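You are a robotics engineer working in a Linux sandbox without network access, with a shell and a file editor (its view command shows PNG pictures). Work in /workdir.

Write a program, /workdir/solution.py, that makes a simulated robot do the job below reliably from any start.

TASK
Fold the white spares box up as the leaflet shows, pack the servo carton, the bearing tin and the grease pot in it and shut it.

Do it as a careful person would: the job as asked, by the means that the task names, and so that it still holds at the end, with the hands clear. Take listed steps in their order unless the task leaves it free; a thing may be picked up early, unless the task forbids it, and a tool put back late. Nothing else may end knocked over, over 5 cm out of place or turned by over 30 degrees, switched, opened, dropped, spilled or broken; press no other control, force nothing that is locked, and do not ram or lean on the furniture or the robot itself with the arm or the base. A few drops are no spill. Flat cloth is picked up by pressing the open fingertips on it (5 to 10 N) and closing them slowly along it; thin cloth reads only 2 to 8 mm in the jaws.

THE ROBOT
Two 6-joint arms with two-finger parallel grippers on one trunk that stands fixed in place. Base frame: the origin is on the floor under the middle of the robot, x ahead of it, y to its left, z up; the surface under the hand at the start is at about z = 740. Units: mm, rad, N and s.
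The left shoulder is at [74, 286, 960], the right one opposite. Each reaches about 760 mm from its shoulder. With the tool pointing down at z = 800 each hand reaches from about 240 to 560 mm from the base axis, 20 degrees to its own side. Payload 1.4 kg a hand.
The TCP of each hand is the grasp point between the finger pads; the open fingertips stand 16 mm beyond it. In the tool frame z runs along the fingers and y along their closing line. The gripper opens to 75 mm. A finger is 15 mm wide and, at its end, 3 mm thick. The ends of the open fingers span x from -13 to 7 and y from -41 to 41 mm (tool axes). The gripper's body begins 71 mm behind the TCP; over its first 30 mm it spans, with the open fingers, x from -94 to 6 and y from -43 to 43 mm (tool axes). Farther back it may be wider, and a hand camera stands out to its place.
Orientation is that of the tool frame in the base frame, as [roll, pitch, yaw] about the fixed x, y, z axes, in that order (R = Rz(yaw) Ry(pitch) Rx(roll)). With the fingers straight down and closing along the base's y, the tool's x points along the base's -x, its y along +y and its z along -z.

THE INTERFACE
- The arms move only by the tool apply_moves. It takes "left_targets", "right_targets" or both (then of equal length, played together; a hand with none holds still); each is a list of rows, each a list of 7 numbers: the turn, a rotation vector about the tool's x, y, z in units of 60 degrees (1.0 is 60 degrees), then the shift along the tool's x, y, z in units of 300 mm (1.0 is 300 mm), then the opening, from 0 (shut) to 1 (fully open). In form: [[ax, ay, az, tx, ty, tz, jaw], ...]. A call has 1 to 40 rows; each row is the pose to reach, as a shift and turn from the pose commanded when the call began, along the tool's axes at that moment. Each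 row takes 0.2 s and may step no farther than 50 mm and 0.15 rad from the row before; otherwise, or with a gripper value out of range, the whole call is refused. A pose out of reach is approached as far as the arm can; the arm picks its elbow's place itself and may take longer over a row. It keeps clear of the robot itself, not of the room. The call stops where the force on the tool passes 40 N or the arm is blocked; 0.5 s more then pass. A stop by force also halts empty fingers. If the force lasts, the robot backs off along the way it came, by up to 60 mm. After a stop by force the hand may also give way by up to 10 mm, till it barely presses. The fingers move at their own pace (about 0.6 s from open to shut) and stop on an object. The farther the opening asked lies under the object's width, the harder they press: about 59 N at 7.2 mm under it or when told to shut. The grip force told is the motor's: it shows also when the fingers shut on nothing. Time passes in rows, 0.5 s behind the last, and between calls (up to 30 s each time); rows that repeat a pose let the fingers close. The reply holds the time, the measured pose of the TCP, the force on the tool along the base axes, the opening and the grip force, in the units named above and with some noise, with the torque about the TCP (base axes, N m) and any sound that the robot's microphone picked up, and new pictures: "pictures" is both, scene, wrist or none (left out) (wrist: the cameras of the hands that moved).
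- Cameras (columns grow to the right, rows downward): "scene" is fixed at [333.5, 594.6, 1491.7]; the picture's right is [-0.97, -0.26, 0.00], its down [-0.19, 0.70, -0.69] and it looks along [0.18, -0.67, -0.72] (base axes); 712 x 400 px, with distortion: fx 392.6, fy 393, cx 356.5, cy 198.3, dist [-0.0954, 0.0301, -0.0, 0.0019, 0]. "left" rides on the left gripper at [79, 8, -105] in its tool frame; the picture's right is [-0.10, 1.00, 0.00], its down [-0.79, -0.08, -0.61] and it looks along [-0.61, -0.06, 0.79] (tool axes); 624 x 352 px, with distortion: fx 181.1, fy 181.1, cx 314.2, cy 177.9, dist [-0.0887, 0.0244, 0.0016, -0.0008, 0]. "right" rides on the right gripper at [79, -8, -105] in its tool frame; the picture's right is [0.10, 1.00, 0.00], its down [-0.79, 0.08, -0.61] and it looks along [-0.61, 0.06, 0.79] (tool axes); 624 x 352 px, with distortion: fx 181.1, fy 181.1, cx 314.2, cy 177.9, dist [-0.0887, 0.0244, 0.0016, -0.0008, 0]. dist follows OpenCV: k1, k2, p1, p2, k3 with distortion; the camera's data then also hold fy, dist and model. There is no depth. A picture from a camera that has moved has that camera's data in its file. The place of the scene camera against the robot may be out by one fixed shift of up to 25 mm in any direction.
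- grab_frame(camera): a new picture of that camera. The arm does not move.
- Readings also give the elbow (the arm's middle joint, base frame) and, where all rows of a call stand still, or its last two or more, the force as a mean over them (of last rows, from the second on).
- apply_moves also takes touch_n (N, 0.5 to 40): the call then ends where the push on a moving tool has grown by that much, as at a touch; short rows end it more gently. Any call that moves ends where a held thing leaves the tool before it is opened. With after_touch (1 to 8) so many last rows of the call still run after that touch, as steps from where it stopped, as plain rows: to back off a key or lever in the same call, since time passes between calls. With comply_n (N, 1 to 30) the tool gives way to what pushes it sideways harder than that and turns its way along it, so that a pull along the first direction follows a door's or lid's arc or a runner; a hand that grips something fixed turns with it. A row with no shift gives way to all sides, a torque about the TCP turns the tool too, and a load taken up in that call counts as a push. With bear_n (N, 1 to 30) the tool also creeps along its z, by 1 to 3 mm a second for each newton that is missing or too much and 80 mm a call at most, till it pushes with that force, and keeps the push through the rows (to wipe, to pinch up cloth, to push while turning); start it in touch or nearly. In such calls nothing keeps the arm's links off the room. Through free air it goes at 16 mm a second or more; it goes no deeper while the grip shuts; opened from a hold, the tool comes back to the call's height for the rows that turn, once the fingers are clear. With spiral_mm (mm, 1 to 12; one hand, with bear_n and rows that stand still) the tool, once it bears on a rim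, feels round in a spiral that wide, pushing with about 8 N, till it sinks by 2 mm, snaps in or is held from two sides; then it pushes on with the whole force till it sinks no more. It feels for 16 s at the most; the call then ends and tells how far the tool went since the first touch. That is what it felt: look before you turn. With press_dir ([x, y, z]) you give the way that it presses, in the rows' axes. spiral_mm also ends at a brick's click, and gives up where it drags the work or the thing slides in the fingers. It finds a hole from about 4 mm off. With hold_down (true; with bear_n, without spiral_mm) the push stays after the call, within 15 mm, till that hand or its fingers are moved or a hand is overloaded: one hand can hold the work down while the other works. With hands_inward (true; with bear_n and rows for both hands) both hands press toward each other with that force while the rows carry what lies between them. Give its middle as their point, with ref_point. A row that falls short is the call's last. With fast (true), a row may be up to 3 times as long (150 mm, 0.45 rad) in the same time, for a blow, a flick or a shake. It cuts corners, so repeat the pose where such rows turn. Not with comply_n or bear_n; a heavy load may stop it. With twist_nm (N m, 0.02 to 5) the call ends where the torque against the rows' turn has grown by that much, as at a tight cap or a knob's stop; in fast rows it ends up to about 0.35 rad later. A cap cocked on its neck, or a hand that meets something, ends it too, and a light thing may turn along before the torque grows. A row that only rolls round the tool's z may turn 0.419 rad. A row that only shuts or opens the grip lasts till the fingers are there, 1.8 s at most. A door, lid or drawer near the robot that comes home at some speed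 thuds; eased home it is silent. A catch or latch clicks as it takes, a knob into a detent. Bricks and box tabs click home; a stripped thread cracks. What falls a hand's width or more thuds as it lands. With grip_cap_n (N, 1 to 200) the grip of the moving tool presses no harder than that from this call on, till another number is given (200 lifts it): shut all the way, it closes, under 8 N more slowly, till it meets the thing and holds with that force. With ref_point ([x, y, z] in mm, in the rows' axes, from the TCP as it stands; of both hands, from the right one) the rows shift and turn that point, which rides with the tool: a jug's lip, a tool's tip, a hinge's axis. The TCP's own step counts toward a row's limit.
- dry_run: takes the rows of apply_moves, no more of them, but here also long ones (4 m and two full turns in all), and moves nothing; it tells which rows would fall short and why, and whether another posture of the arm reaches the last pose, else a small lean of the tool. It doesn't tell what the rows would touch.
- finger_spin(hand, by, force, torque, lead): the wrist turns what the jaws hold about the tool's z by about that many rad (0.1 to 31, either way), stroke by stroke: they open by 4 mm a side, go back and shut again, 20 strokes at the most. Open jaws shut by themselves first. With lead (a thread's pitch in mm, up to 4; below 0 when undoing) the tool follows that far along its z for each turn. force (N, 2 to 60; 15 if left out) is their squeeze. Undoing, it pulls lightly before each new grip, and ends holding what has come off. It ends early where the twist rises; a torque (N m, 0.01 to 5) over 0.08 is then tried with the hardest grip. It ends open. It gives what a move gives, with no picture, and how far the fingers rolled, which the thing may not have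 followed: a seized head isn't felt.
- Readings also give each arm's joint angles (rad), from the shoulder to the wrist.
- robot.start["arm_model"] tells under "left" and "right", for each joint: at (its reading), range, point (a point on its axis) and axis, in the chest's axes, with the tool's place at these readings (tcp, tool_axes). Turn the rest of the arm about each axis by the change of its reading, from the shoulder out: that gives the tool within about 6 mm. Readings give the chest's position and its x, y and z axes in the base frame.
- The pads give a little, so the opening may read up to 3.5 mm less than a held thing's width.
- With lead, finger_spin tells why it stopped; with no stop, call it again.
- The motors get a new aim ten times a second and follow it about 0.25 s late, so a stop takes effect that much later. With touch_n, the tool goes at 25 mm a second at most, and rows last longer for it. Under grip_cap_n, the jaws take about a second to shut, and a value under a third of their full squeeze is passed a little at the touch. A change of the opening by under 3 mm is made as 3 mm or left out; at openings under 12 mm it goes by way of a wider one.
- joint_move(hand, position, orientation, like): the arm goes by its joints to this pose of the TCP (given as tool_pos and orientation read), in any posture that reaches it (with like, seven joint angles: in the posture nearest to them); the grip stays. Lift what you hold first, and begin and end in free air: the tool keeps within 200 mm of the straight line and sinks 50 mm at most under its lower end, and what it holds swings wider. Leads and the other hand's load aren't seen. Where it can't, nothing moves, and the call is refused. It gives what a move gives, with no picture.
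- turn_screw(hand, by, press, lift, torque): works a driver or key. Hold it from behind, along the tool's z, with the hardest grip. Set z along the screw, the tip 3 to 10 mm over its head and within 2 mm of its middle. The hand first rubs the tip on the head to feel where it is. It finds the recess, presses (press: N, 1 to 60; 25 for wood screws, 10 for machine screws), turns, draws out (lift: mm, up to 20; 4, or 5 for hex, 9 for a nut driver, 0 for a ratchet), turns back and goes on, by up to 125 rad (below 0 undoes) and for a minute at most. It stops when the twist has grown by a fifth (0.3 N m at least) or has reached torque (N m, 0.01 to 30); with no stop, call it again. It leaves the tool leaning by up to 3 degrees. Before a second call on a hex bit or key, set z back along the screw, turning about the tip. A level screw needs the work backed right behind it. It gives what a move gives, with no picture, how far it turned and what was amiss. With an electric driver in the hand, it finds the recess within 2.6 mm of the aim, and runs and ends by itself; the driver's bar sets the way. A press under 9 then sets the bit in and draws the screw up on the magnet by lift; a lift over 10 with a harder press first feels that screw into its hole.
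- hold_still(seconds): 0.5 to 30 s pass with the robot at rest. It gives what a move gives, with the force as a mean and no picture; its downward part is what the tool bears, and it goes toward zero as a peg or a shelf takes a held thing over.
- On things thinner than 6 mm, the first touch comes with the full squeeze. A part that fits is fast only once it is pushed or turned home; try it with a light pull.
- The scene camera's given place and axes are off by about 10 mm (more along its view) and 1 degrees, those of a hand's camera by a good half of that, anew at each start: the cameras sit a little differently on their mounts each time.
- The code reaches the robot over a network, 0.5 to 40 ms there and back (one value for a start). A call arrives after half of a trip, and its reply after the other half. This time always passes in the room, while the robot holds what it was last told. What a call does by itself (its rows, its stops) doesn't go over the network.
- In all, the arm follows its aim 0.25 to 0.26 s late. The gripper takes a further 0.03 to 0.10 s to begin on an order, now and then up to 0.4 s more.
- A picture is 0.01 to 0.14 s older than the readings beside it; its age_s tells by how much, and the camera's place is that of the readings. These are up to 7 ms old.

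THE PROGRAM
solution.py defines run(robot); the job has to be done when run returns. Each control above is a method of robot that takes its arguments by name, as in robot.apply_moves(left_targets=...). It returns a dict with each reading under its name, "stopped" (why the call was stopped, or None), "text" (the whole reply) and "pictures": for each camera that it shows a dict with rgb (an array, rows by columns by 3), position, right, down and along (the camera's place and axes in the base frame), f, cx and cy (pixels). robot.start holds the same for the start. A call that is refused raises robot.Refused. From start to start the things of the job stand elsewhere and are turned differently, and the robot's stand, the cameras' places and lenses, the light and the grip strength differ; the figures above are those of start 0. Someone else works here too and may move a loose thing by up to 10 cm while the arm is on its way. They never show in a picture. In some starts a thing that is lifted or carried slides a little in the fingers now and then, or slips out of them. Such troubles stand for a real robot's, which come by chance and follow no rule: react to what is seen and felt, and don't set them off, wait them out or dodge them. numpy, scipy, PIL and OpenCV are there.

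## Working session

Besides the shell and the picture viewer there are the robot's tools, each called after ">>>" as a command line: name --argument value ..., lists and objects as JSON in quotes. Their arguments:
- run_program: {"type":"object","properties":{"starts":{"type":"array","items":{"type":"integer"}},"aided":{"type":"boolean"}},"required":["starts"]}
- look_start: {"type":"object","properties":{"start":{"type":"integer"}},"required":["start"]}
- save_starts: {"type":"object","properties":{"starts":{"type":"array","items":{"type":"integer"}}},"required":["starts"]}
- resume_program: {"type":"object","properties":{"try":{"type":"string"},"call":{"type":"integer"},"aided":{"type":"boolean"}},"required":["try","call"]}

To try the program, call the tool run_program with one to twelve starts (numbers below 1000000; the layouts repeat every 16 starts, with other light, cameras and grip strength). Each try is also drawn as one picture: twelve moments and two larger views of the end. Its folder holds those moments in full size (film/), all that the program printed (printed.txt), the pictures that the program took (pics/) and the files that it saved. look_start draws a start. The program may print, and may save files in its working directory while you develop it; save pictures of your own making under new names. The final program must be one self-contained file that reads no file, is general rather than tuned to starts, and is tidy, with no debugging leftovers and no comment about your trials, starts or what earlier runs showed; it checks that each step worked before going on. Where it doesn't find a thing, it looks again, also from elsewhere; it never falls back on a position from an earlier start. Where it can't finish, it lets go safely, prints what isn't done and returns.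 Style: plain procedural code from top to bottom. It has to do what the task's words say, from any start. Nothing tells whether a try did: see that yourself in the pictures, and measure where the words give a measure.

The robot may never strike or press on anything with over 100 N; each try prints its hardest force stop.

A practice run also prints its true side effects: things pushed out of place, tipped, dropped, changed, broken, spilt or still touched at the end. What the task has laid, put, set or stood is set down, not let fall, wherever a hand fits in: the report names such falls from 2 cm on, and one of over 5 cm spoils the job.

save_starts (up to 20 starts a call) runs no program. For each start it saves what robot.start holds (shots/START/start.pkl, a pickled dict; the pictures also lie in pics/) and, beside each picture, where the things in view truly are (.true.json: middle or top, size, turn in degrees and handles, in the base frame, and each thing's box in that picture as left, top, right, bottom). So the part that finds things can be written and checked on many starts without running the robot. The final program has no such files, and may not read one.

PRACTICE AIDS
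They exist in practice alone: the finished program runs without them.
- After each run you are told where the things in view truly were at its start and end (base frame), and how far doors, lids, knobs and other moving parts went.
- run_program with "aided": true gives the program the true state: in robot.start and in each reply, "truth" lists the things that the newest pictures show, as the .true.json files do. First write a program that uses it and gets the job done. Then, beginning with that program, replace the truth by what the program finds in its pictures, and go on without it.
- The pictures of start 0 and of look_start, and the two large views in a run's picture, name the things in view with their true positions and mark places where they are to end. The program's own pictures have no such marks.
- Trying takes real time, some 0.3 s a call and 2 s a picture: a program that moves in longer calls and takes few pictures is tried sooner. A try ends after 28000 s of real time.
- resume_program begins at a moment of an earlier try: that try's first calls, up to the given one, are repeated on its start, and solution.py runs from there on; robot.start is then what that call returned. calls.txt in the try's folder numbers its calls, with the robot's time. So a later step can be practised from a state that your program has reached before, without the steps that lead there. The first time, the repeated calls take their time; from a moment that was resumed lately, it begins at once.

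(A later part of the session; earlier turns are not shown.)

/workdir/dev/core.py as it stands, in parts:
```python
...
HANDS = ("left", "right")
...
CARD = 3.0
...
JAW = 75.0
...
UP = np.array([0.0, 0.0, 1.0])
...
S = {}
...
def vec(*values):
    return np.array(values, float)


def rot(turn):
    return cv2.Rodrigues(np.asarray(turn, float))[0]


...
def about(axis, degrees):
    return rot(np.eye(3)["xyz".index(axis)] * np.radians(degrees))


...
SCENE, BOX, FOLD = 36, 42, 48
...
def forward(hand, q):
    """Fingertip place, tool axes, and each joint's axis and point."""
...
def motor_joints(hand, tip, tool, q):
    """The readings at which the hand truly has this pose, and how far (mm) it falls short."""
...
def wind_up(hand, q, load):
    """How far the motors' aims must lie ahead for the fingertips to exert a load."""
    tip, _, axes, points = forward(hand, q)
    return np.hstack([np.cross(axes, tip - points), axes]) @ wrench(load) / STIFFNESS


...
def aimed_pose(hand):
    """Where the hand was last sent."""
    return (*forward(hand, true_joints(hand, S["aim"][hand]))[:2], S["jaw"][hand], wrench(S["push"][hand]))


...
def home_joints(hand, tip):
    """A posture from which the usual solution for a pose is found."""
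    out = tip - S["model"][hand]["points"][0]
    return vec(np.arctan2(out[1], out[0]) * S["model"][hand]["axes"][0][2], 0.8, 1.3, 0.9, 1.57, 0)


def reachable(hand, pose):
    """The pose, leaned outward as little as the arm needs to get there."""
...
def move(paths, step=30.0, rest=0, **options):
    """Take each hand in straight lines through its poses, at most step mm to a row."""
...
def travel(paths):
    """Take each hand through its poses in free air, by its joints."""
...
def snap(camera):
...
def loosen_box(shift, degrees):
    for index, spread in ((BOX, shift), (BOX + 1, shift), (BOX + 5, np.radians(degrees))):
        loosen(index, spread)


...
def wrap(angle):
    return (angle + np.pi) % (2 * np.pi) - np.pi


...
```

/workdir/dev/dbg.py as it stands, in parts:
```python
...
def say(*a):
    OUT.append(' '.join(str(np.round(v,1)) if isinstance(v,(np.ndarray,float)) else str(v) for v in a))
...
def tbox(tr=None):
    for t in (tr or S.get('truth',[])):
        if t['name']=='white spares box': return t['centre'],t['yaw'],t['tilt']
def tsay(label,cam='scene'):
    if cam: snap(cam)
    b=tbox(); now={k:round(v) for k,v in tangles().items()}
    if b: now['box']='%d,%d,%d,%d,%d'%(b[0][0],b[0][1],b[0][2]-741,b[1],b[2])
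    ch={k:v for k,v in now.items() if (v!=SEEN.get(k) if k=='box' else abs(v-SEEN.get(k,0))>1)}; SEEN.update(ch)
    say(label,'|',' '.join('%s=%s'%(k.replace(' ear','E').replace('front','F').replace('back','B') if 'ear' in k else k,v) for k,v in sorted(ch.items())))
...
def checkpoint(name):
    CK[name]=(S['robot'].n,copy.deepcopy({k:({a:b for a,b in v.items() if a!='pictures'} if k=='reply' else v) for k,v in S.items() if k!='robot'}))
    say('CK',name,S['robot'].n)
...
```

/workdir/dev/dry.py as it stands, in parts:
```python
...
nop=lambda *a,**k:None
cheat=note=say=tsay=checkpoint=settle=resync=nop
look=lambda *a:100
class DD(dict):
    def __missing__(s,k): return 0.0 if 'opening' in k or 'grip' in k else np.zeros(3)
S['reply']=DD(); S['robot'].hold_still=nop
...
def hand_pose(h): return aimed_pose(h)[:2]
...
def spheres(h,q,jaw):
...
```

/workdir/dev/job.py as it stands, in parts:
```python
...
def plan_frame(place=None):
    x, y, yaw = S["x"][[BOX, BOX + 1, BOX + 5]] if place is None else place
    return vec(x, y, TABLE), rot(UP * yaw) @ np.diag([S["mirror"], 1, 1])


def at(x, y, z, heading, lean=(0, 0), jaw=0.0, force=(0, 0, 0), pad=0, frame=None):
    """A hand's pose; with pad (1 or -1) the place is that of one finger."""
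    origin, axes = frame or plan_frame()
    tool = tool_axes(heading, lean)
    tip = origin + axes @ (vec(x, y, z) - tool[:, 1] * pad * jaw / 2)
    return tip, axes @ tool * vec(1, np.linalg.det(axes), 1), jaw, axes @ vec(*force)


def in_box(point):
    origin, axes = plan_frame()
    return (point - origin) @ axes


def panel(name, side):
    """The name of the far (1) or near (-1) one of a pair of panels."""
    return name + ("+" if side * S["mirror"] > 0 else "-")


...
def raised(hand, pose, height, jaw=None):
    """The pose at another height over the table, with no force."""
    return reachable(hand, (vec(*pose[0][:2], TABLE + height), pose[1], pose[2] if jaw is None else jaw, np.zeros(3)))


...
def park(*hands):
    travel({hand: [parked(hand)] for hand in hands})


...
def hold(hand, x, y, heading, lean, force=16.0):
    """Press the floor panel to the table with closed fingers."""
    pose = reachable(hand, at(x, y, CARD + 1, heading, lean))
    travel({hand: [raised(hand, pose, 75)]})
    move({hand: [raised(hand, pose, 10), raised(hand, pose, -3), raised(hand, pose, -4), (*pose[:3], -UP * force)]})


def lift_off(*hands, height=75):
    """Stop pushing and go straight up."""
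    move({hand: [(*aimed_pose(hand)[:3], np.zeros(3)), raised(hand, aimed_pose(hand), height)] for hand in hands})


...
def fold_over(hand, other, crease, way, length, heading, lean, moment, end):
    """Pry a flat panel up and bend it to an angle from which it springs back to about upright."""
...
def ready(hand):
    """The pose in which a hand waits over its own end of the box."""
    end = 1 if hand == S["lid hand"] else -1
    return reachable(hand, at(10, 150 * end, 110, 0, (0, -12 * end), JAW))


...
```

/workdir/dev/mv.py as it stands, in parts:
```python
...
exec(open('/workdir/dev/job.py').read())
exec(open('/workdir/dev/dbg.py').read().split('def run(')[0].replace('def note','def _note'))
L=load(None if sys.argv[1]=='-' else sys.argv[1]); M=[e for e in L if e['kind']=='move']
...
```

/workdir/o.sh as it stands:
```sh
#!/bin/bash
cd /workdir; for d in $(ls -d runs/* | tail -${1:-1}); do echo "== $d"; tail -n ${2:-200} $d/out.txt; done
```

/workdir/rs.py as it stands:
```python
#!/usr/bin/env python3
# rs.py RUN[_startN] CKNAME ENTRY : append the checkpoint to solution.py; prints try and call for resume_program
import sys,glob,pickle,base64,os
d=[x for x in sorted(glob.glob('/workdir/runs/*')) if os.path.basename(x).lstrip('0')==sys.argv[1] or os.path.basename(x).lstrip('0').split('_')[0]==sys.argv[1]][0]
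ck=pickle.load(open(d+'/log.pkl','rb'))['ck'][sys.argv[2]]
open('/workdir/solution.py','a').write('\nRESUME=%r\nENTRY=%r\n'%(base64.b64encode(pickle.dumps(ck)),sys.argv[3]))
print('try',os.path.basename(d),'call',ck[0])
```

```bash
cd /workdir
cat > /tmp/tw.py <<'E'
import sys
sys.argv=['x']
exec(open('/workdir/dev/dry.py').read().split("if __name__")[0])
S['mirror']=1; S['lid hand'],S['front hand']=HANDS
def turned(frame,point,axis,deg):
    o,A=frame; T=about(axis,deg); p=vec(*point); return o+A@(p-T@p),A@T
def wingpose(place,lidang,side,w,skew,lead,flip):
    fr=turned(turned(plan_frame(place),(0,74.1,1.5),'x',lidang),(87.2*side,0,1.5),'y',-side*w)
    o,A=fr; tip=o+A@vec(side*(87.2+30),226,1.5)
    z=vec(-side*np.sin(np.radians(skew)),-np.cos(np.radians(skew)),0)
    x=np.cross(z,UP)*side*flip; 
    if (x[0]*side*flip>0): x=-x
    T=np.array([x,np.cross(z,x),z]).T
    T=about('y',-side*lead)@T
    return tip,A@T
def margin(h,tip,tool,q=None):
    q,miss=motor_joints(h,tip,tool,home_joints(h,tip) if q is None else q)
    lo,hi=S['model'][h]['range'].T; m=np.minimum(q-lo,hi-q)
    k,p=spheres(h,q,10); d=np.hypot(np.maximum(p[:,0]-160,0),np.maximum(p[:,2]-875,0))-RAD[k]; d[k==9]=999
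    return q,(m.min() if miss<1 else -miss/100),m.argmin()+1,d.min(),p[:,0][k<9].min()
for place in [(385,-105,0),(385,-105,15),(400,-120,25),(420,-150,30),(430,-60,20),(380,30,20),(400,-160,15)]:
  for lidang in (45,):
    for side in (-1,1):
      res=[]
      for skew in (-15,0,15,30):
        for lead in (0,):
          pl=vec(place[0],place[1],np.radians(place[2])); q=None; ms=[]
          for w in (0,20,40,80,120,145,165):
            q,m,j,b,xm=margin('left',*wingpose(pl,lidang,side,w,skew,lead,1),q if ms and ms[-1][0]>0 else None); ms.append((m,j,b,xm))
          res.append('sk%d:'%skew+','.join('%d/%d'%(100*m,j) if m<.15 else '.' for m,j,b,xm in ms)+' b%d'%min(b for m,j,b,xm in ms))
      print(place,lidang,side,'  '.join(res))
E
python3 /tmp/tw.py
```

```text
(385, -105, 0) 45 -1 sk-15:-126/6,-65/6,1/6,.,.,.,. b44  sk0:-73/6,-10/6,.,.,.,.,. b26  sk15:-28/3,.,.,.,.,.,. b0  sk30:-63/3,13/3,.,.,.,.,. b5
(385, -105, 0) 45 1 sk-15:.,.,.,.,.,-62/6,-124/6 b212  sk0:.,.,.,.,.,-15/6,-74/6 b188  sk15:-37/4,-35/4,-9/4,.,.,10/6,-37/6 b163  sk30:-88/4,-82/4,-73/4,2/4,.,.,-12/6 b137
(385, -105, 15) 45 -1 sk-15:-9/6,.,.,.,.,.,. b-9  sk0:6/3,.,.,.,.,.,. b0  sk15:4/3,.,.,.,.,.,. b-11  sk30:13/3,.,.,.,.,.,. b-18
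(385, -105, 15) 45 1 sk-15:.,.,.,.,.,9/6,-53/6 b144  sk0:.,.,.,.,.,.,-10/6 b129  sk15:.,.,.,.,.,.,11/6 b108  sk30:-29/4,-66/4,-19/4,.,.,.,. b94
(400, -120, 25) 45 -1 sk-15:.,.,.,.,.,.,. b-17  sk0:.,.,.,.,.,.,. b-1  sk15:.,.,.,.,.,.,. b-11  sk30:.,.,.,.,.,.,. b-18
(400, -120, 25) 45 1 sk-15:.,.,.,.,.,.,3/6 b113  sk0:.,.,.,.,.,.,. b106  sk15:.,.,.,.,.,.,. b89  sk30:.,.,.,.,.,.,. b79
(420, -150, 30) 45 -1 sk-15:.,.,.,.,.,.,. b-17  sk0:.,.,.,.,.,.,. b-1  sk15:.,.,.,.,.,.,. b-11  sk30:.,.,.,.,.,.,. b-18
(420, -150, 30) 45 1 sk-15:.,.,.,.,.,.,. b111  sk0:.,.,.,.,.,.,. b107  sk15:.,.,.,.,.,.,. b93  sk30:.,.,.,.,.,.,. b85
(430, -60, 20) 45 -1 sk-15:-25/6,.,.,.,.,.,. b8  sk0:5/3,.,.,.,.,.,. b7  sk15:1/3,.,.,.,.,.,. b-9  sk30:7/3,.,.,.,.,.,. b-18
(430, -60, 20) 45 1 sk-15:.,.,.,.,.,1/6,-65/6 b165  sk0:.,.,.,.,.,.,-20/6 b153  sk15:.,.,.,.,.,.,6/6 b134  sk30:-103/4,-94/4,-86/4,.,.,.,. b117
(380, 30, 20) 45 -1 sk-15:-106/6,-43/6,6/3,4/3,5/3,5/3,6/3 b-17  sk0:-53/3,-23/3,3/3,.,.,.,. b14  sk15:-81/2,-25/3,10/3,.,.,.,. b26  sk30:-79/3,3/3,.,.,.,.,. b1
(380, 30, 20) 45 1 sk-15:.,.,.,.,10/6,-72/6,-133/6 b116  sk0:.,.,.,.,.,-15/6,-77/6 b111  sk15:.,.,.,.,.,.,-31/6 b88  sk30:-51/4,-31/4,4/4,.,.,.,1/6 b74
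(400, -160, 15) 45 -1 sk-15:5/6,.,.,.,.,.,. b0  sk0:.,.,.,.,.,.,. b7  sk15:.,.,.,.,.,.,. b-9  sk30:.,.,.,.,.,.,. b-18
(400, -160, 15) 45 1 sk-15:.,.,.,.,.,.,-24/6 b159  sk0:.,.,.,.,.,.,6/6 b143  sk15:.,.,.,.,.,.,. b123  sk30:-24/4,-44/4,-42/4,.,.,.,. b109
```

```bash
cd /workdir && cat > /tmp/tw2.py <<'E'
exec(open('/tmp/tw.py').read().split("for place in")[0])
def det(h,tip,tool,q):
    q,m,j,b,xm=margin(h,tip,tool,q)
    k,p=spheres(h,q,10); d=np.hypot(np.maximum(p[:,0]-160,0),np.maximum(p[:,2]-875,0))-RAD[k]; d[k==9]=999
    return q,m,j,b,NM[k[d.argmin()]],forward(h,q)[3][3]
for place in [(400,-120,25),(425,-130,25),(440,-130,27),(420,-110,22)]:
  for lidang in (45,58):
    for side in (-1,1):
      for skew in (0,):
          pl=vec(place[0],place[1],np.radians(place[2])); q=None; ms=[]
          for w in (0,20,40,80,120,145,165):
            q,m,j,b,nm,P=det('left',*wingpose(pl,lidang,side,w,skew,0,1),q if ms and ms[-1][0]>0 else None); ms.append((m,j,b,nm,P))
          print(place,lidang,side,' '.join('%d/%d'%(100*m,j)+(':%d%s'%(b,nm) if b<30 else '') for m,j,b,nm,P in ms), 'wrist',np.round(ms[0][4]),np.round(ms[-1][4]))
E
python3 /tmp/tw2.py; sed -n 1,45p dev/fitguard.py | head -60; cat dev/view.py
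```

```text
(400, -120, 25) 45 -1 21/3:-1fback 30/3:17fback 39/3 50/3 51/3:14cam 46/3:22cam 39/3 wrist [ 108.  143. 1030.] [ 222.  173. 1047.]
(400, -120, 25) 45 1 83/5 86/5 89/5 89/3 71/3 57/3 23/6 wrist [ 378.  237. 1042.] [ 248.  181. 1048.]
(400, -120, 25) 58 -1 49/6 70/3 80/3 93/3 93/3 86/3 77/3 wrist [ 135.   77. 1088.] [ 259.  112. 1099.]
(400, -120, 25) 58 1 93/4 88/4 85/4 87/4 96/4 60/6 25/6 wrist [ 412.  185. 1093.] [ 287.  122. 1100.]
(425, -130, 25) 45 -1 27/3:7fback 37/3:26fback 46/3 58/3 60/3:28cam 56/3:27cam 50/3 wrist [ 128.  132. 1030.] [ 246.  162. 1047.]
(425, -130, 25) 45 1 84/5 86/5 89/5 96/5 82/3 56/6 21/6 wrist [ 403.  227. 1041.] [ 273.  170. 1048.]
(425, -130, 25) 58 -1 43/6 76/6 88/3 103/3 103/4 96/3 88/3 wrist [ 158.   66. 1088.] [ 284.  101. 1099.]
(425, -130, 25) 58 1 88/4 83/4 80/4 81/4 92/4 58/6 23/6 wrist [ 437.  175. 1093.] [ 311.  111. 1100.]
(440, -130, 27) 45 -1 32/3:7fback 42/3 50/3 63/3 64/3 59/3 52/3 wrist [ 135.  122. 1030.] [ 252.  157. 1046.]
(440, -130, 27) 45 1 86/5 88/5 91/5 98/5 85/3 59/6 25/6 wrist [ 404.  228. 1041.] [ 278.  167. 1048.]
(440, -130, 27) 58 -1 44/6 78/6 93/3 102/4 102/4 100/3 91/3 wrist [ 167.   57. 1088.] [ 291.   97. 1099.]
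(440, -130, 27) 58 1 88/4 83/4 79/4 81/4 92/4 60/6 26/6 wrist [ 441.  176. 1093.] [ 318.  108. 1100.]
(420, -110, 22) 45 -1 17/3:7fback 27/3:27fback 37/3 51/3 56/3 53/3 48/3 wrist [ 130.  164. 1030.] [ 255.  183. 1049.]
(420, -110, 22) 45 1 79/5 81/5 83/5 89/5 83/3 45/6 9/6 wrist [ 420.  243. 1044.] [ 284.  191. 1051.]
(420, -110, 22) 58 -1 33/6 67/3 77/3 93/3 96/3 91/3 84/3 wrist [ 159.   98. 1088.] [ 290.  123. 1100.]
(420, -110, 22) 58 1 82/4 77/4 75/4 78/4 89/6 48/6 12/6 wrist [ 450.  190. 1094.] [ 318.  132. 1101.]
import sys; sys.path.insert(0,'dev')
from view import *
import re
from scipy.optimize import least_squares
load(9); D=S['D']
names=['tip','finger','fingerback','body','cyl','cam','stick','j5motor','wrist','fore','fore2']
def spheres(h,q,jaw):
    tip,R,ax,P=forward(h,q); out=[]
    T=lambda *v:tip+R@vec(*v)
    for s in(-1,1):
        out+=[(0,T(0,s*(jaw/2+2),-8)),(1,T(-10,s*(jaw/2+4),-35)),(2,T(-10,s*(jaw/2+10),-70)),(2,T(-45,s*(jaw/2+10),-68)),(2,T(-78,s*(jaw/2+10),-75))]
        out+=[(3,T(x,s*25,-105)) for x in(-12,-76)]
    out+=[(4,T(-44,0,-z)) for z in(125,155,185)]
    out+=[(5,T(86,8*SIDE[h],-131))]+[(6,T(-44+130*f,8*SIDE[h]*f,-165+34*f)) for f in(.4,.6,.8)]
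    out+=[(7,P[4]),(8,P[3]),(8,(P[3]+P[4])/2)]
    e=P[2]; u=unit(P[3]-e); n=np.cross(u,ax[2]); 
    out+=[(9,P[3]+(e-P[3])*f+n*60*f*.8) for f in(.15,.3,.45,.6)]
    return np.array([k for k,_ in out]),np.array([p for _,p in out])
SIDE={'left':1,'right':-1}
if __name__=='__main__':
    A=[];B=[]
    for h,Q,jaw,qo,jo,t in D:
        m=re.search(r'\(row (\d+): the arm would meet the (other arm|robot.s body); short by ([\d.]+) mm and ([\d.]+)',t)
        if not m or int(m[1])<4 or float(m[3])>12: continue
        i=int(m[1])-2; st=np.linalg.norm(forward(h,Q[i])[0]-forward(h,Q[i-1])[0])
        q=Q[i]+(Q[i-1]-Q[i])*min(1,float(m[3])/st)
        k,p=spheres(h,q,jaw)
        if m[2]=='other arm':
            k2,p2=spheres('right',qo,jo); A.append((k,k2,np.linalg.norm(p[:,None]-p2,axis=2)))
        else: B.append((k,p))
    r0=np.array([8,18,18,25,32,18,8,35,35,32,30.])+8
    def f(r): return np.r_[[ (d-r[k][:,None]-r[k2]).min() for k,k2,d in A],(r-r0)/5]
    s=least_squares(f,r0,loss='soft_l1',f_scale=4); r=s.x
    print(len(A),dict(zip(names,r.round().tolist()))); e=s.fun[:len(A)]; print('pct',np.percentile(e,[0,5,25,50,75,95,100]))
    import collections
    C=collections.defaultdict(list)
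    for (k,k2,d),x in zip(A,e):
        i,j=np.unravel_index((d-r[k][:,None]-r[k2]).argmin(),d.shape); C[tuple(sorted((names[k[i]],names[k2[j]])))].append(int(x))
    for k,v in C.items(): print(k,v)
    def g(b,full=False):
        out=[]
        for k,p in B:
            dx=np.maximum(p[:,0]-b[0],0); dz=np.maximum(np.maximum(p[:,2]-b[1],b[2]-p[:,2]),0); d=np.hypot(dx,dz)-r[k]; out.append((d.min(),names[k[d.argmin()]]) if full else d.min())
        return out
    s=least_squares(g,[150,870,810],loss='soft_l1',f_scale=3); print(s.x,[(int(a),b) for a,b in g(s.x,True)])
import sys,pickle,glob,os
sys.path.insert(0,'/workdir/dev')
import numpy as np,cv2
import core
from core import *
np.set_printoptions(precision=1,suppress=True,linewidth=170)
core.note=lambda *a:None
def load(n=None):
    ds=sorted(glob.glob('/workdir/runs/*'),key=lambda d:int(os.path.basename(d).split('_')[0]))
    d=ds[-1] if n is None else [x for x in ds if str(n) in (os.path.basename(x).lstrip('0'),os.path.basename(x).lstrip('0').split('_')[0])][0]
    D=pickle.load(open(d+'/log.pkl','rb')); S.update(D['S']); return D['log']
def shots(L):
    out=[]
    for i,e in enumerate(L):
        if e['kind']=='snap':
            s=dict(e['shot']); s['smooth']=cv2.GaussianBlur(s['rgb'].astype(np.float32),(0,0),.7); s['i']=i; s['tag']=e['tag']; s['x0']=e['x']; s['cov0']=e['cov']; s['truth']=e['reply'].get('truth')
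            s['x1']=L[i+1]['x'] if i+1<len(L) and L[i+1]['kind']=='fit' else None
            s['more']=L[i+1]['more'] if s['x1'] is not None else None
            out.append(s)
    return out
def draw(s,x=None,z=1,crop=None,gamma=.75):
    im=(255*(s['rgb']/255.)**gamma).astype(np.uint8)
    im=cv2.resize(im,None,fx=z,fy=z,interpolation=cv2.INTER_CUBIC)
    if x is not None:
        v=silhouette(s,x)
        if len(v['points']):
            o,f=find_edges(s,v,np.full(len(v['points']),2.5))
            for p,g in zip(v['pixels'],f&(np.abs(o)<1)): cv2.circle(im,tuple(np.round(((p+.5)*z-.5)*16).astype(int)),14,(0,255,0) if g else (255,0,0),-1,shift=4)
    if crop is not None: im=im[int(crop[1]*z):int(crop[3]*z),int(crop[0]*z):int(crop[2]*z)].copy()
    if s['camera']!='scene': im=im[::-1,::-1].copy()
    cv2.putText(im,'%s %s'%(s.get('k',''),s['tag'] or ''),(4,14),0,.45,(255,255,0),1)
    return im
def sheet(ims,cols,name='a'):
    h=max(i.shape[0] for i in ims); w=max(i.shape[1] for i in ims); rows=-(-len(ims)//cols)
    W=np.zeros((rows*h,cols*w,3),np.uint8)
    for k,i in enumerate(ims): W[k//cols*h:k//cols*h+i.shape[0],k%cols*w:k%cols*w+i.shape[1]]=i
    cv2.imwrite('/workdir/pics/%s.png'%name,W[...,::-1])
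def boxcrop(s,w=200,h=170):
    c=project(s,camera_pose('scene',s,s['x0']),box_frame(s['x0'])[0]+[0,0,40]); u=int(np.clip(c[0]-w/2,0,712-w)); v=int(np.clip(c[1]-h/2,0,400-h)); return (u,v,u+w,v+h)
if __name__=='__main__':
    # view.py run sel [o] : sel = python slice or comma list of shot numbers; o = overlay
    L=load(None if sys.argv[1]=='-' else sys.argv[1]); SS=shots(L)
    for k,s in enumerate(SS): s['k']=k
    if len(sys.argv)==2:
        print(' | '.join('%d %s %s %s'%(s['k'],s['camera'][0],s['tag'],s['more'] or '') for s in SS)); sys.exit()
    sel=[s for part in sys.argv[2].split(',') for s in (eval('SS[%s]'%part) if ':' in part else [SS[int(part)]])]
    opt=sys.argv[3] if len(sys.argv)>3 else ''
    if 's' in opt: sel=[s for s in sel if s['camera']=='scene']
    if 'w' in opt: sel=[s for s in sel if s['camera']!='scene']
    big=2 if 'b' in opt else 1
    ims=[]
    for s in sel:
        x=(s['x1'] if s['x1'] is not None else s['x0']) if 'o' in opt else None
        if s['camera']=='scene': ims.append(draw(s,x,1.6*big,boxcrop(s,200 if 's' in opt else 290,170 if 's' in opt else 165)))
        else: ims.append(draw(s,x,.75*big))
    sheet(ims,max(1,(4 if 's' in opt else 3)//big+(big==2 and 's' not in opt)))
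```

View /workdir/runs/033_start0/film.png

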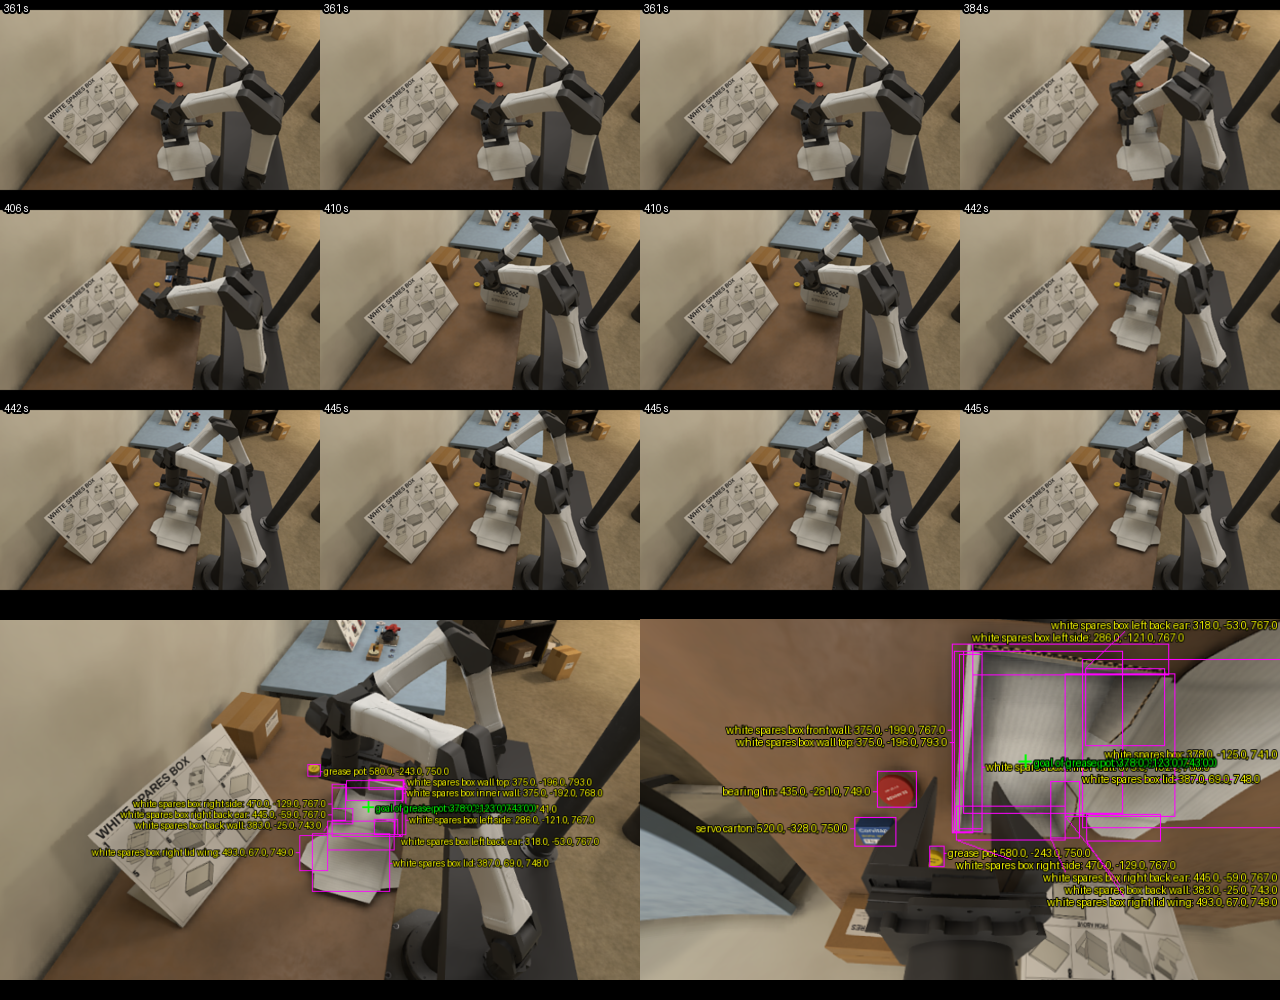

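```bash
cd /workdir
cat > dev/nip.py <<'E'


def nip(hand, crease, way, length, heading, lean=(0, 0), degrees=36, press=26.0, grip=15.0):
    """Raise a flat panel: one finger presses behind its crease, the other grips its cut edge and tips it up."""
    way, (origin, axes) = vec(*way, 0), plan_frame()
    spin = np.cross(axes @ way, UP)

    def pose(inner, tilt, width, jaw, z=CARD, down=0.0, lift=0.0):
        c, s = np.cos(np.radians(tilt)), np.sin(np.radians(tilt))
        tip, tool, _, _ = at(*(vec(*crease, z + s * width / 2) + way * (inner + c * width / 2)), heading, lean)
        return tip, rot(spin * np.radians(tilt)) @ tool, jaw, np.r_[-UP * down, spin * c * width / 2 * (down + 2 * lift)]

    def state():
        tip, tool = hand_pose(hand)
        along = tool[:, 1] * np.sign(tool[:, 1] @ axes @ way)
        width = S["reply"][hand + "_opening"]
        return (in_box(tip - along * width / 2) - vec(*crease, 0)) @ way, np.degrees(np.arcsin(along[2])), width

    def show(label):
        tsay("  %s %s g%.0f F%s" % (label, np.round(state(), 1), S["reply"][hand + "_grip_force"], np.round(S["reply"][hand + "_force"] @ axes)), None)

    inner = length + 8 - JAW
    travel({hand: [raised(hand, pose(inner, -2, JAW, JAW), 70)]})
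    move({hand: [pose(inner, -2, JAW, JAW, 12), pose(inner, -2, JAW, JAW, 3), pose(inner, -2.3, JAW, JAW, 3, press, -6)]})
    move({hand: [pose(inner, -2.3, JAW - 8, 0, 3, press, -6)]}, rest=3, grip_cap_n=grip)
    show("shut")
    inner, _, width = state()
    path = []
    for angle in np.radians(np.linspace(0, degrees, 4)[1:]):
        out, up = length * np.cos(angle) + width - length, length * np.sin(angle) - CARD
        path.append(pose(inner, np.degrees(np.arctan2(up, out)), np.hypot(up, out), 0, 3, press, 5))
    move({hand: path}, step=6)
    held = S["reply"][hand + "_opening"] > width - 9
    show("up %s" % held)
    tip, tool, _, load = aimed_pose(hand)
    move({hand: [(tip, tool, JAW, load)]}, rest=2, grip_cap_n=200)
    lift_off(hand, height=70)
    show("free")
    return held


def bend_over(hand, crease, way, length, heading, lean, moment, end):
    """Get under a panel's raised edge and bend it to an angle from which it springs back to about upright."""
    way, lever = vec(*way, 0), length - 15

    def pose(out, z, inward=0.0, up=0.0):
        return reachable(hand, at(*(vec(*crease, z) + way * out), heading, lean, 0, UP * up - way * inward))

    def bent(degrees, share=1.0):
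        c, s = np.cos(np.radians(degrees)), np.sin(np.radians(degrees))
        if degrees < 90:
            return pose(length * c, max(length * s - 15, 4), moment / length * 1.3, moment / length * 0.5 * c)
        return pose(lever * c + 2 * s, lever * s + 1.5 - 1.5 * c, *(share * moment / lever * vec(s, c)))

    def go(label, *poses, rest=1):
        move({hand: list(poses)}, step=8, rest=rest)
        place = in_box(hand_pose(hand)[0]) - vec(*crease, 0)
        tsay("  %s %s F%s" % (label, np.round([place @ way, place[2]]), np.round(S["reply"][hand + "_force"] @ plan_frame()[1])), None)

    travel({hand: [pose(length + 12, 70)]})
    go("at", pose(length + 12, 3), pose(length - 3, 3), pose(length - 5, 4, 3, 1.5))
    go("up", bent(40), bent(65))
    go("90", bent(90))
    for a in np.linspace(110, end, 4):
        go("over %d" % a, bent(a))
    go("off", bent(end, 0), bent(120, 0), pose(0, lever + 8), pose(10, 75))


def fold_lid_panels():
    L, F = S["lid hand"], S["front hand"]
    for tag, crease, way, length, heading, lean, spot in (
            (panel("wing", 1), (87.2, 210), (1, 0), 41.3, -90, (-8, -12), (-20, 195, 0, (10, 28))),
            (panel("wing", -1), (-87.2, 210), (-1, 0), 41.3, -90, (8, -12), (20, 195, 0, (0, 28))),
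            ("flap", (0, 262.6), (0, 1), 43.4, 0, (0, -10), (0, 175, 0, (5, 28)))):
        S["tag"] = tag
        for _ in range(3):
            if nip(L, crease, way, length, heading, (0, -10) if way[0] else (0, 0)):
                break
            snap("scene"), cheat_box()
        travel({L: [reachable(L, at(0, 300, 110, 0, (0, -10), JAW))]})
        snap("scene"), snap(L), cheat_box()
        hold(F, *spot)
        bend_over(L, crease, way, length, heading, lean, 215 if way[0] else 275, 172)
        travel({L: [reachable(L, at(0, 300, 110, 0, (0, -10), JAW))]})
        lift_off(F, height=90)
        travel({F: [ready(F)]})
        snap("scene"), snap(L), snap(F), cheat_box()
        tsay(tag, None)
        checkpoint(tag)


def lid_panels():
    park(S["lid hand"])
    travel({S["front hand"]: [ready(S["front hand"])]})
    snap("scene"), cheat_box()
    fold_lid_panels()


def nips():
    L, F = S["lid hand"], S["front hand"]
    for tag, hand, crease, way, length, heading, lean in [
            ("side+", L, (91.5, 0), (1, 0), 50.5, -90, (0, -10)), ("side-", F, (-91.5, 0), (-1, 0), 50.5, 90, (0, 15)), ("top", F, (-10, -125), (0, -1), 55.5, 0, (0, 0)), ("wing+", L, (87.2, 210), (1, 0), 41.3, -90, (0, 0)), ("flap", L, (30, 262.6), (0, 1), 43.4, 0, (0, 0))]:
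        S["tag"] = tag
        for _ in range(2):
            try:
                ok = nip(hand, crease, way, length, heading, lean)
            except Trouble as e:
                say("TROUBLE", e)
                move({hand: [(*aimed_pose(hand)[:2], JAW, np.zeros(3))]}, rest=3, grip_cap_n=200)
                lift_off(hand)
                ok = False
            travel({hand: [ready(hand)]})
            loosen_box(4, 2)
            snap("scene")
            cheat()
            look(hand)
            if ok: break
        park(hand)
        tsay(tag)
E
cat >> dev/dbg.py <<'E'
def cheat_box():
    cheat(); b=tbox()
    if b:
        say('   est',S['x'][[BOX,BOX+1,BOX+5]]*vec(1,1,57.3),'true',np.array([b[0][0],b[0][1],b[1]]))
        loosen_box(3,1); S['x'][[BOX,BOX+1]]=b[0][:2]; S['x'][BOX+5]+=wrap(np.radians(b[1])-S['x'][BOX+5])
E
sed -i 's/^cheat=note/cheat_box=cheat=note/' dev/dry.py
python3 dev/dry.py 'setf(side=90,front=90,top=83,inner=96,front_ear=90,back_ear=90);fold_lid_panels()' 378 -125 -3 1; python3 dev/dry.py 'setf(side=90,front=90,top=83,inner=96,front_ear=90,back_ear=90);fold_lid_panels()' 398 -105 0 1;python3 dev/dry.py 'nips()'
python3 - <<'E'
import pickle,numpy as np
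for r,c in (('015_start0','placed'),('021_start0','sides'),('024_start0','ears'),('031_start0','rolled'),('015_start14','placed')):
    n,s=pickle.load(open('/workdir/runs/%s/log.pkl'%r,'rb'))['ck'][c]
    b=[t for t in s['truth'] if t['name']=='white spares box']
    print(r,np.round(s['x'][42:48]*[1,1,1,57.3,57.3,57.3],1),b and (b[0]['centre'],b[0]['yaw']))
E
```

```text
TROUBLE the left hand does not reach [483.  80. 745.] [('fold_lid_panels', 552), ('nip', 507), ('move', -352), ('joints_for', -435)]
wing+         8s far=-529(lfinger)
TROUBLE the left hand does not reach [493. 105. 745.] [('fold_lid_panels', 552), ('nip', 507), ('move', -352), ('joints_for', -435)]
wing+         8s far=-539(lfinger)
side+        31s far=-540(lfback)
side-        33s beam=-4(C:rfback@nip:499<nips:581) far=-497(rfback)
top          24s far=-504(rfback)
wing+        31s far=-464(lfback)
flap         23s far=-393(lfback)
015_start0 [385.3  25.2  -0.    0.    0.   23. ] ([380.0, 14.0, 742.0], 21.0)
021_start0 [3.837e+02 2.860e+01 0.000e+00 0.000e+00 1.000e-01 2.330e+01] ([380.0, 15.0, 741.0], 22.0)
024_start0 [3.835e+02 3.070e+01 1.000e-01 0.000e+00 1.000e-01 2.380e+01] ([382.0, 15.0, 741.0], 22.0)
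031_start0 [3.934e+02 3.030e+01 1.000e-01 0.000e+00 1.000e-01 2.420e+01] ([392.0, 14.0, 742.0], 22.0)
015_start14 [3.913e+02 4.160e+01 0.000e+00 0.000e+00 1.000e-01 1.870e+01] ([388.0, 25.0, 742.0], 16.0)
```

```bash
cd /workdir && cat > /tmp/n.py <<'E'
exec(open('/tmp/tw.py').read().split("for place in")[0])
for place in [(385,-105,0),(385,-75,0),(385,-135,0),(395,-105,8),(395,-105,15)]:
  S['x'][[BOX,BOX+1,BOX+5]]=place[0],place[1],np.radians(place[2])
  for h in HANDS:
   for side in (1,-1):
    for heading in (-90,90):
      out=[]
      for lean in (-35,-25,-15,0,15,25,35):
        ms=[]
        for tilt,down in ((-2,0),(-2,26),(22,26)):
          tip,tool,_,_=at(side*(87.2+12),210,3,heading,(0,lean)); spin=np.cross(plan_frame()[1]@vec(side,0,0),UP); tool=rot(spin*np.radians(tilt))@tool
          q,miss=motor_joints(h,tip,tool,home_joints(h,tip)); q=q+1.07*wind_up(h,q,-UP*down)
          lo,hi=S['model'][h]['range'].T; m=np.minimum(q-lo,hi-q); ms.append((m.min() if miss<1 else -miss/100,m.argmin()+1))
        m=min(ms)
        if m[0]>0: out.append('%d:%d/%d'%(lean,100*m[0],m[1]))
      if out: print(place,h,side,heading,' '.join(out))
E
python3 /tmp/n.py
```

```text
(385, -105, 0) left 1 -90 -35:74/6 -25:70/4 -15:62/4 0:40/4 15:7/4
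(385, -105, 0) left 1 90 -35:24/6 -25:19/6 -15:14/6 0:5/6
(385, -105, 0) left -1 -90 -35:35/3 -25:44/3 -15:57/3 0:79/4 15:68/4 25:51/4
(385, -105, 0) left -1 90 -35:10/6 -25:2/6
(385, -105, 0) right 1 90 35:50/2
(385, -105, 0) right -1 90 15:53/4 25:76/4 35:94/2
(385, -75, 0) left 1 -90 -35:66/6 -25:70/4 -15:64/4 0:47/4 15:22/4
(385, -75, 0) left 1 90 -35:32/6 -25:27/6 -15:21/6 0:12/6
(385, -75, 0) left -1 -90 -35:31/3 -25:39/3 -15:49/3 0:69/3 15:74/4 25:59/4 35:40/4
(385, -75, 0) left -1 90 -35:24/6 -25:16/6 -15:5/6
(385, -75, 0) right 1 90 35:11/3
(385, -75, 0) right -1 90 15:39/4 25:68/4 35:86/2
(385, -135, 0) left 1 -90 -35:78/4 -25:68/4 -15:58/4 0:32/4
(385, -135, 0) left 1 90 -35:15/6 -25:12/6 -15:7/6
(385, -135, 0) left -1 -90 -35:40/3 -25:51/3 -15:65/3 0:75/4 15:61/4 25:42/4
(385, -135, 0) right 1 90 25:35/4 35:61/2
(385, -135, 0) right -1 90 0:26/4 15:63/4 25:82/4 35:82/3
(395, -105, 8) left 1 -90 -35:67/3 -25:76/3 -15:74/4 0:49/4 15:15/4
(395, -105, 8) left 1 90 -35:8/6 -25:5/6
(395, -105, 8) left -1 -90 -35:25/3 -25:39/3 -15:55/3 0:82/3 15:64/4 25:43/4
(395, -105, 8) right 1 90 35:46/4
(395, -105, 8) right -1 90 15:56/4 25:75/4 35:87/3
(395, -105, 15) left 1 -90 -35:52/3 -25:63/3 -15:78/3 0:58/4 15:24/4
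(395, -105, 15) left -1 -90 -35:18/3 -25:35/3 -15:53/3 0:84/3 15:60/4 25:37/4
(395, -105, 15) right 1 90 35:48/4
(395, -105, 15) right -1 90 0:36/4 15:61/4 25:76/4 35:78/3
```

```bash
cd /workdir && python3 dev/dry.py '
L=S["lid hand"]
try: nip(L,(87.2,210),(1,0),41.3,-90,(0,-10))
except Trouble as e:
    import traceback; t=traceback.extract_tb(e.__traceback__); print(src.split("\n")[t[1].lineno-1]); print(S["aim"][L]*100, S["model"][L]["range"].T*100)
' 385 -105 0 1
```

```text
    move({hand: path}, step=6)
[  45.    99.2  123.4   87.5  139.6 -111.3] [[-249.3 -144.6   12.5 -144.6   12.5 -196.9]
 [ 292.9  196.9  296.4  144.6  301.7  196.9]]
None          8s far=-526(lfinger)
```

```bash
cd /workdir && sed -i "s/return 0.0 if 'opening' in k or 'grip' in k else/return 67.0 if 'opening' in k or 'grip' in k else/" dev/dry.py && python3 - <<'E'
s=open('/workdir/dev/dbg.py').read()
i=s.index('def cheat_box')
s=s[:i]+'''def cheat_box():
    cheat(); b=tbox()
    if b:
        p=vec(60,0,0)+about('z',2)@(vec(*b[0][:2],0)-vec(60,0,0))+vec(2,4,0); yaw=b[1]+2
        say('   est',S['x'][[BOX,BOX+1,BOX+5]]*vec(1,1,57.3),'true',np.array([p[0],p[1],yaw]))
        loosen_box(3,1); S['x'][[BOX,BOX+1]]=p[:2]; S['x'][BOX+5]+=wrap(np.radians(yaw)-S['x'][BOX+5])
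'''
open('/workdir/dev/dbg.py','w').write(s)
E
python3 dev/dry.py 'setf(side=90,front=90,top=83,inner=96,front_ear=90,back_ear=90);fold_lid_panels()' 384 -110 -1 1;python3 dev/dry.py 'nips()'
```

```text
wing+        48s arms=-16(body/body@bend_over:540<fold_lid_panels:558) joint=7(C:l4@bend_over:537<fold_lid_panels:558) far=-573(lj5)
wing-        47s arms=-8(fback/cam@bend_over:540<fold_lid_panels:558) beam=21(C:lfback) far=-481(rfback)
flap         38s far=-467(lj5)
side+        18s far=-540(lfback)
side-        20s joint=17(r4) beam=-4(C:rfback@nip:499<nips:581) far=-497(rfback)
top          16s joint=21(r4) far=-504(rfback)
wing+        18s far=-464(lfback)
flap         14s far=-414(lj5)
```

```bash
cd /workdir && cat > dev/pair.py <<'E'
# static clearance of two poses (dev): pair({hand:pose}) -> (arms gap, joint margin, beam)
import sys; sys.argv=sys.argv[:1]
exec(open('/workdir/dev/dry.py').read().split("if __name__")[0])
def place(x,y,yaw,m=1):
    S['mirror']=m; S['lid hand'],S['front hand']=HANDS[::m]; S['x'][[BOX,BOX+1,BOX+5]]=x,y*m,np.radians(yaw if m>0 else 180-yaw)
def body(h,poses):
    out=[]; jm=9; bm=999
    for p in poses:
        q,miss=motor_joints(h,p[0],p[1],home_joints(h,p[0]))
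        if miss>1: return None
        for qq in (q,q+1.07*wind_up(h,q,p[3])):
            lo,hi=S['model'][h]['range'].T; jm=min(jm,np.minimum(qq-lo,hi-qq).min()); k,pp=spheres(h,qq,p[2]); out.append((k,pp))
            d=np.hypot(np.maximum(pp[:,0]-160,0),np.maximum(pp[:,2]-875,0))-RAD[k]; d[k==9]=999; bm=min(bm,d.min())
    return out,jm,bm
def gap(a,b):
    g=999
    for i,(k,p) in enumerate(a[0]):
        for j,(k2,p2) in enumerate(b[0]):
            if i%2==j%2 or len(b[0])==2 and i%2==j: g=min(g,(np.linalg.norm(p[:,None]-p2,axis=2)-RAD[k][:,None]-RAD[k2]).min())
    return g
E
cat > /tmp/p.py <<'E'
exec(open('/workdir/dev/pair.py').read())
import itertools
place(385,-105,0)
for side in (1,-1):
  W={}
  for hd,lx,ly in itertools.product((-90,-60,-30,0,30,60,90),(-8*side,),(-12,-25)):
    b=body('left',[at(side*(87+o),210,z,hd,(lx,ly),0,(-side*H,0,V)) for o,z,H,V in ((53,3,0,0),(30,12,7,2),(2,28,8,0),(-15,22,6,-5),(-26,6,1,-8))])
    if b and b[1]>.08 and b[2]>5: W[hd,lx,ly]=b
  Hh={}
  for x,y,hd,lx,ly in itertools.product((-20*side,-45*side),(195,175),(-45,0,45,90),(0,15),(28,38)):
    b=body('right',[at(x,y,4,hd,(lx,ly),0,(0,0,-16))])
    if b and b[1]>.1: Hh[x,y,hd,lx,ly]=b
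  R=sorted(((gap(a,b),w,h,a[1],b[1]) for w,a in W.items() for h,b in Hh.items()),reverse=True)
  for w in W:
    r=[r for r in R if r[1]==w]; r2=[x for x in r if x[2][1]==195 and x[2][4]==28]
    print(side,w,'j%d b%d'%(100*W[w][1],W[w][2]),'best %d'%r[0][0],r[0][2],'| %d'%r2[0][0],r2[0][2])
E
python3 /tmp/p.py
```

```text
1 (-90, -8, -25) j24 b229 best 86 (-45, 175, -45, 15, 38) | 60 (-45, 195, 90, 15, 28)
1 (60, -8, -12) j10 b222 best 62 (-45, 175, -45, 15, 38) | 42 (-45, 195, 90, 15, 28)
1 (60, -8, -25) j24 b226 best 92 (-45, 175, -45, 15, 38) | 52 (-45, 195, -45, 15, 28)
1 (90, -8, -12) j13 b230 best 88 (-45, 175, 90, 15, 38) | 74 (-45, 195, 90, 15, 28)
1 (90, -8, -25) j22 b228 best 101 (-45, 175, -45, 15, 38) | 84 (-45, 195, 90, 15, 28)
-1 (-90, 8, -12) j46 b26 best 50 (45, 175, 45, 0, 38) | 28 (45, 195, 45, 0, 28)
-1 (-90, 8, -25) j28 b25 best 70 (45, 175, 45, 0, 38) | 44 (45, 195, 45, 0, 28)
-1 (-60, 8, -12) j51 b15 best 38 (45, 175, 45, 0, 38) | 11 (45, 195, 45, 0, 28)
-1 (-60, 8, -25) j33 b16 best 59 (45, 175, 0, 0, 38) | 27 (45, 195, 0, 15, 28)
```

```bash
cd /workdir && python3 - <<'E'
s=open('/workdir/dev/nip.py').read()
s=s.replace("-90, (-8, -12), (-20, 195, 0, (10, 28))","-90, (-8, -25), (-30, 190, 45, (15, 35))").replace("-90, (8, -12), (20, 195, 0, (0, 28))","-90, (8, -25), (30, 190, 45, (0, 35))")
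s=s.replace('''        place = in_box(hand_pose(hand)[0]) - vec(*crease, 0)
        tsay("  %s %s F''','''        place = in_box(hand_pose(hand)[0]) - vec(*crease, 0)
        tsay("  %s %s F''')
open('/workdir/dev/nip.py','w').write(s)
E
python3 dev/dry.py 'setf(side=90,front=90,top=83,inner=96,front_ear=90,back_ear=90);fold_lid_panels()' 384 -110 -1 1;./mk.sh dev/core.py dev/job.py dev/lid.py dev/nip.py dev/x5.py dev/dbg.py && ./rs.py 33 flat lid_panels
```

```text
wing+        48s arms=18(body/body) joint=20(l4) far=-585(lj5) r:side-=0(cam@hold:59<fold_lid_panels:557) r:back ear-=0(cam@hold:59<fold_lid_panels:557)
wing-        47s beam=21(C:lfback) far=-485(rfback)
flap         38s far=-467(lj5)
try 033_start0 call 268
```

>>> resume_program --try "033_start0" --call 268 --aided true

```text
start 0: the program ran to its end; ended at 457 s after 9 calls; force stops 1, the hardest at 40 N; side effects: spares box lid is still touched; picture: runs/035_start0/film.png
truly, at the start (base frame, mm): white spares box middle [419.0, -33.0, 741.0], turned 28.0 degrees; servo carton middle [520.0, -328.0, 750.0], turned 93.0 degrees; white spares box inside top [418.0, -31.0, 743.0], turned 28.0 degrees; bearing tin middle [435.0, -281.0, 749.0], turned -64.0 degrees; grease pot middle [580.0, -243.0, 750.0], turned -107.0 degrees; white spares box left back ear middle [269.0, -1.0, 741.0], turned to 0.0 degrees (shut 90.0, open 0.0); white spares box left lid wing middle [231.0, 90.0, 741.0], turned to 0.0 degrees (shut 90.0, open 0.0); white spares box back wall middle [372.0, 55.0, 741.0], turned to -0.0 degrees (shut 90.0, open 0.0); white spares box lid middle [326.0, 138.0, 741.0], turned to -0.0 degrees (shut 90.0, open 0.0); white spares box left front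 ear middle [364.0, -177.0, 741.0], turned to -0.0 degrees (shut 90.0, open 0.0); white spares box left side middle [316.0, -89.0, 741.0], turned to 0.0 degrees (shut 90.0, open 0.0); white spares box lid flap middle [284.0, 217.0, 741.0], turned to 0.0 degrees (shut 90.0, open 0.0); white spares box right lid wing middle [418.0, 191.0, 741.0], turned to 0.0 degrees (shut 90.0, open 0.0); white spares box right back ear middle [475.0, 110.0, 741.0], turned to 0.0 degrees (shut 90.0, open 0.0); white spares box wall top middle [480.0, -146.0, 741.0], turned to -0.0 degrees (shut 90.0, open 0.0); white spares box inner wall middle [494.0, -171.0, 741.0], turned to -0.0 degrees (shut 90.0, open 0.0)
truly, at the end (base frame, mm): white spares box middle [379.0, -125.0, 746.0], turned -3.0 degrees; servo carton middle [520.0, -328.0, 750.0], turned 93.0 degrees; white spares box inside top [379.0, -123.0, 747.0], turned -3.0 degrees; bearing tin middle [435.0, -281.0, 749.0], turned -64.0 degrees; grease pot middle [580.0, -243.0, 750.0], turned -107.0 degrees; white spares box right lid wing middle [495.0, 68.0, 742.0], turned to 0.3 degrees (shut 90.0, open 0.0); white spares box wall top middle [376.0, -193.0, 801.0], turned to 82.4 degrees (shut 90.0, open 0.0); white spares box lid middle [388.0, 69.0, 741.0], turned to 0.0 degrees (shut 90.0, open 0.0); white spares box front wall middle [376.0, -197.0, 775.0], turned to 89.5 degrees (shut 90.0, open 0.0); white spares box inner wall middle [376.0, -190.0, 776.0], turned to 96.7 degrees (shut 90.0, open 0.0); white spares box lid flap middle [392.0, 159.0, 742.0], turned to 1.3 degrees (shut 90.0, open 0.0); white spares box left front ear middle [313.0, -191.0, 775.0], turned to 89.6 degrees (shut 90.0, open 0.0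); white spares box right back ear middle [446.0, -57.0, 768.0], turned to 93.2 degrees (shut 90.0, open 0.0); white spares box back wall middle [384.0, -25.0, 741.0], turned to 3.1 degrees (shut 90.0, open 0.0); white spares box right side middle [471.0, -127.0, 771.0], turned to 89.0 degrees (shut 90.0, open 0.0); white spares box left side middle [287.0, -119.0, 771.0], turned to 89.0 degrees (shut 90.0, open 0.0)
truly, parts that move: white spares box left back ear turns from 90 (shut) to 0 (open) degrees: 0 at the start, 0 to 172 on the way, 92.1 at the end; white spares box left lid wing turns from 90 (shut) to 0 (open) degrees: 0 at the start, 0 to 0.1 on the way, 0.1 at the end; white spares box back wall turns from 90 (shut) to 0 (open) degrees: -0 at the start, -1.1 to 90.5 on the way, 3.1 at the end; white spares box lid turns from 90 (shut) to 0 (open) degrees: -0 at the start, -0.2 to 16.1 on the way, 0 at the end; white spares box left front ear turns from 90 (shut) to 0 (open) degrees: -0 at the start, -0 to 90 on the way, 89.6 at the end; white spares box left side turns from 90 (shut) to 0 (open) degrees: 0 at the start, 0 to 89 on the way, 89 at the end; white spares box lid flap turns from 90 (shut) to 0 (open) degrees: 0 at the start, 0 to 3.7 on the way, 1.3 at the end; white spares box right lid wing turns from 90 (shut) to 0 (open) degrees: 0 at the start, 0 to 0.3 on the way, 0.3 at the end
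```

```bash
cd /workdir && ./o.sh
```

```text
== runs/035_start0
   est [ 3.826e+02 -1.013e+02 -1.000e-01] true [ 384.2 -109.8   -1. ]
!! stopped stopped in row 2 (left hand): the force on the tool passed its limit a
EXC Trouble('a move ended early: stopped in row 2 (left hand): the force on the tool passed its limit at 40 N (the readings are from after the stop); the commanded pose is now the measured one') [('run', 1357), ('lid_panels', 1272), ('fold_lid_panels', 1253), ('nip', 1201), ('move', 352), ('play', 315)]
at exc | back=3 BE+=93 box=379,-125,5,-3,3 front=90 FE-=90 inner=97 side+=89 side-=89 top=82
CK end 277
```

```bash
cd /workdir && python3 - <<'E'
import pickle,numpy as np
L=pickle.load(open('/workdir/runs/035_start0/log.pkl','rb'))['log']
for e in L:
    if e['kind']=='move':
        r=e['reply']; print(r['clock'],r['left_force'],r['left_torque'],r['right_force'],r['left_opening'],r['left_grip_force'],r['left_tool_pos'])
E
```

```text
446.9 [3.2, -0.4, 0.7] [0.02, 0.02, 0.01] [0.3, -0.5, -0.7] 74.9 0.1 [342.1, 324.9, 905.4]
448.1 [1.1, -0.5, -0.6] [0.02, 0.03, 0.0] [-1.0, 0.8, -0.1] 74.9 0.1 [341.8, 324.9, 905.3]
452.0 [-4.5, 1.1, 0.0] [0.0, -0.02, 0.04] [0.5, 0.6, -0.3] 74.9 0.1 [484.6, 81.5, 828.8]
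454.9 [-1.5, -0.8, 25.3] [0.13, 0.33, 0.11] [1.5, 0.8, -2.0] 74.9 0.0 [484.8, 84.5, 753.1]
455.8 [1.0, 0.4, 3.0] [0.03, 0.13, -0.04] [-1.1, 0.7, 0.1] 69.6 0.2 [483.4, 82.2, 759.2]
```

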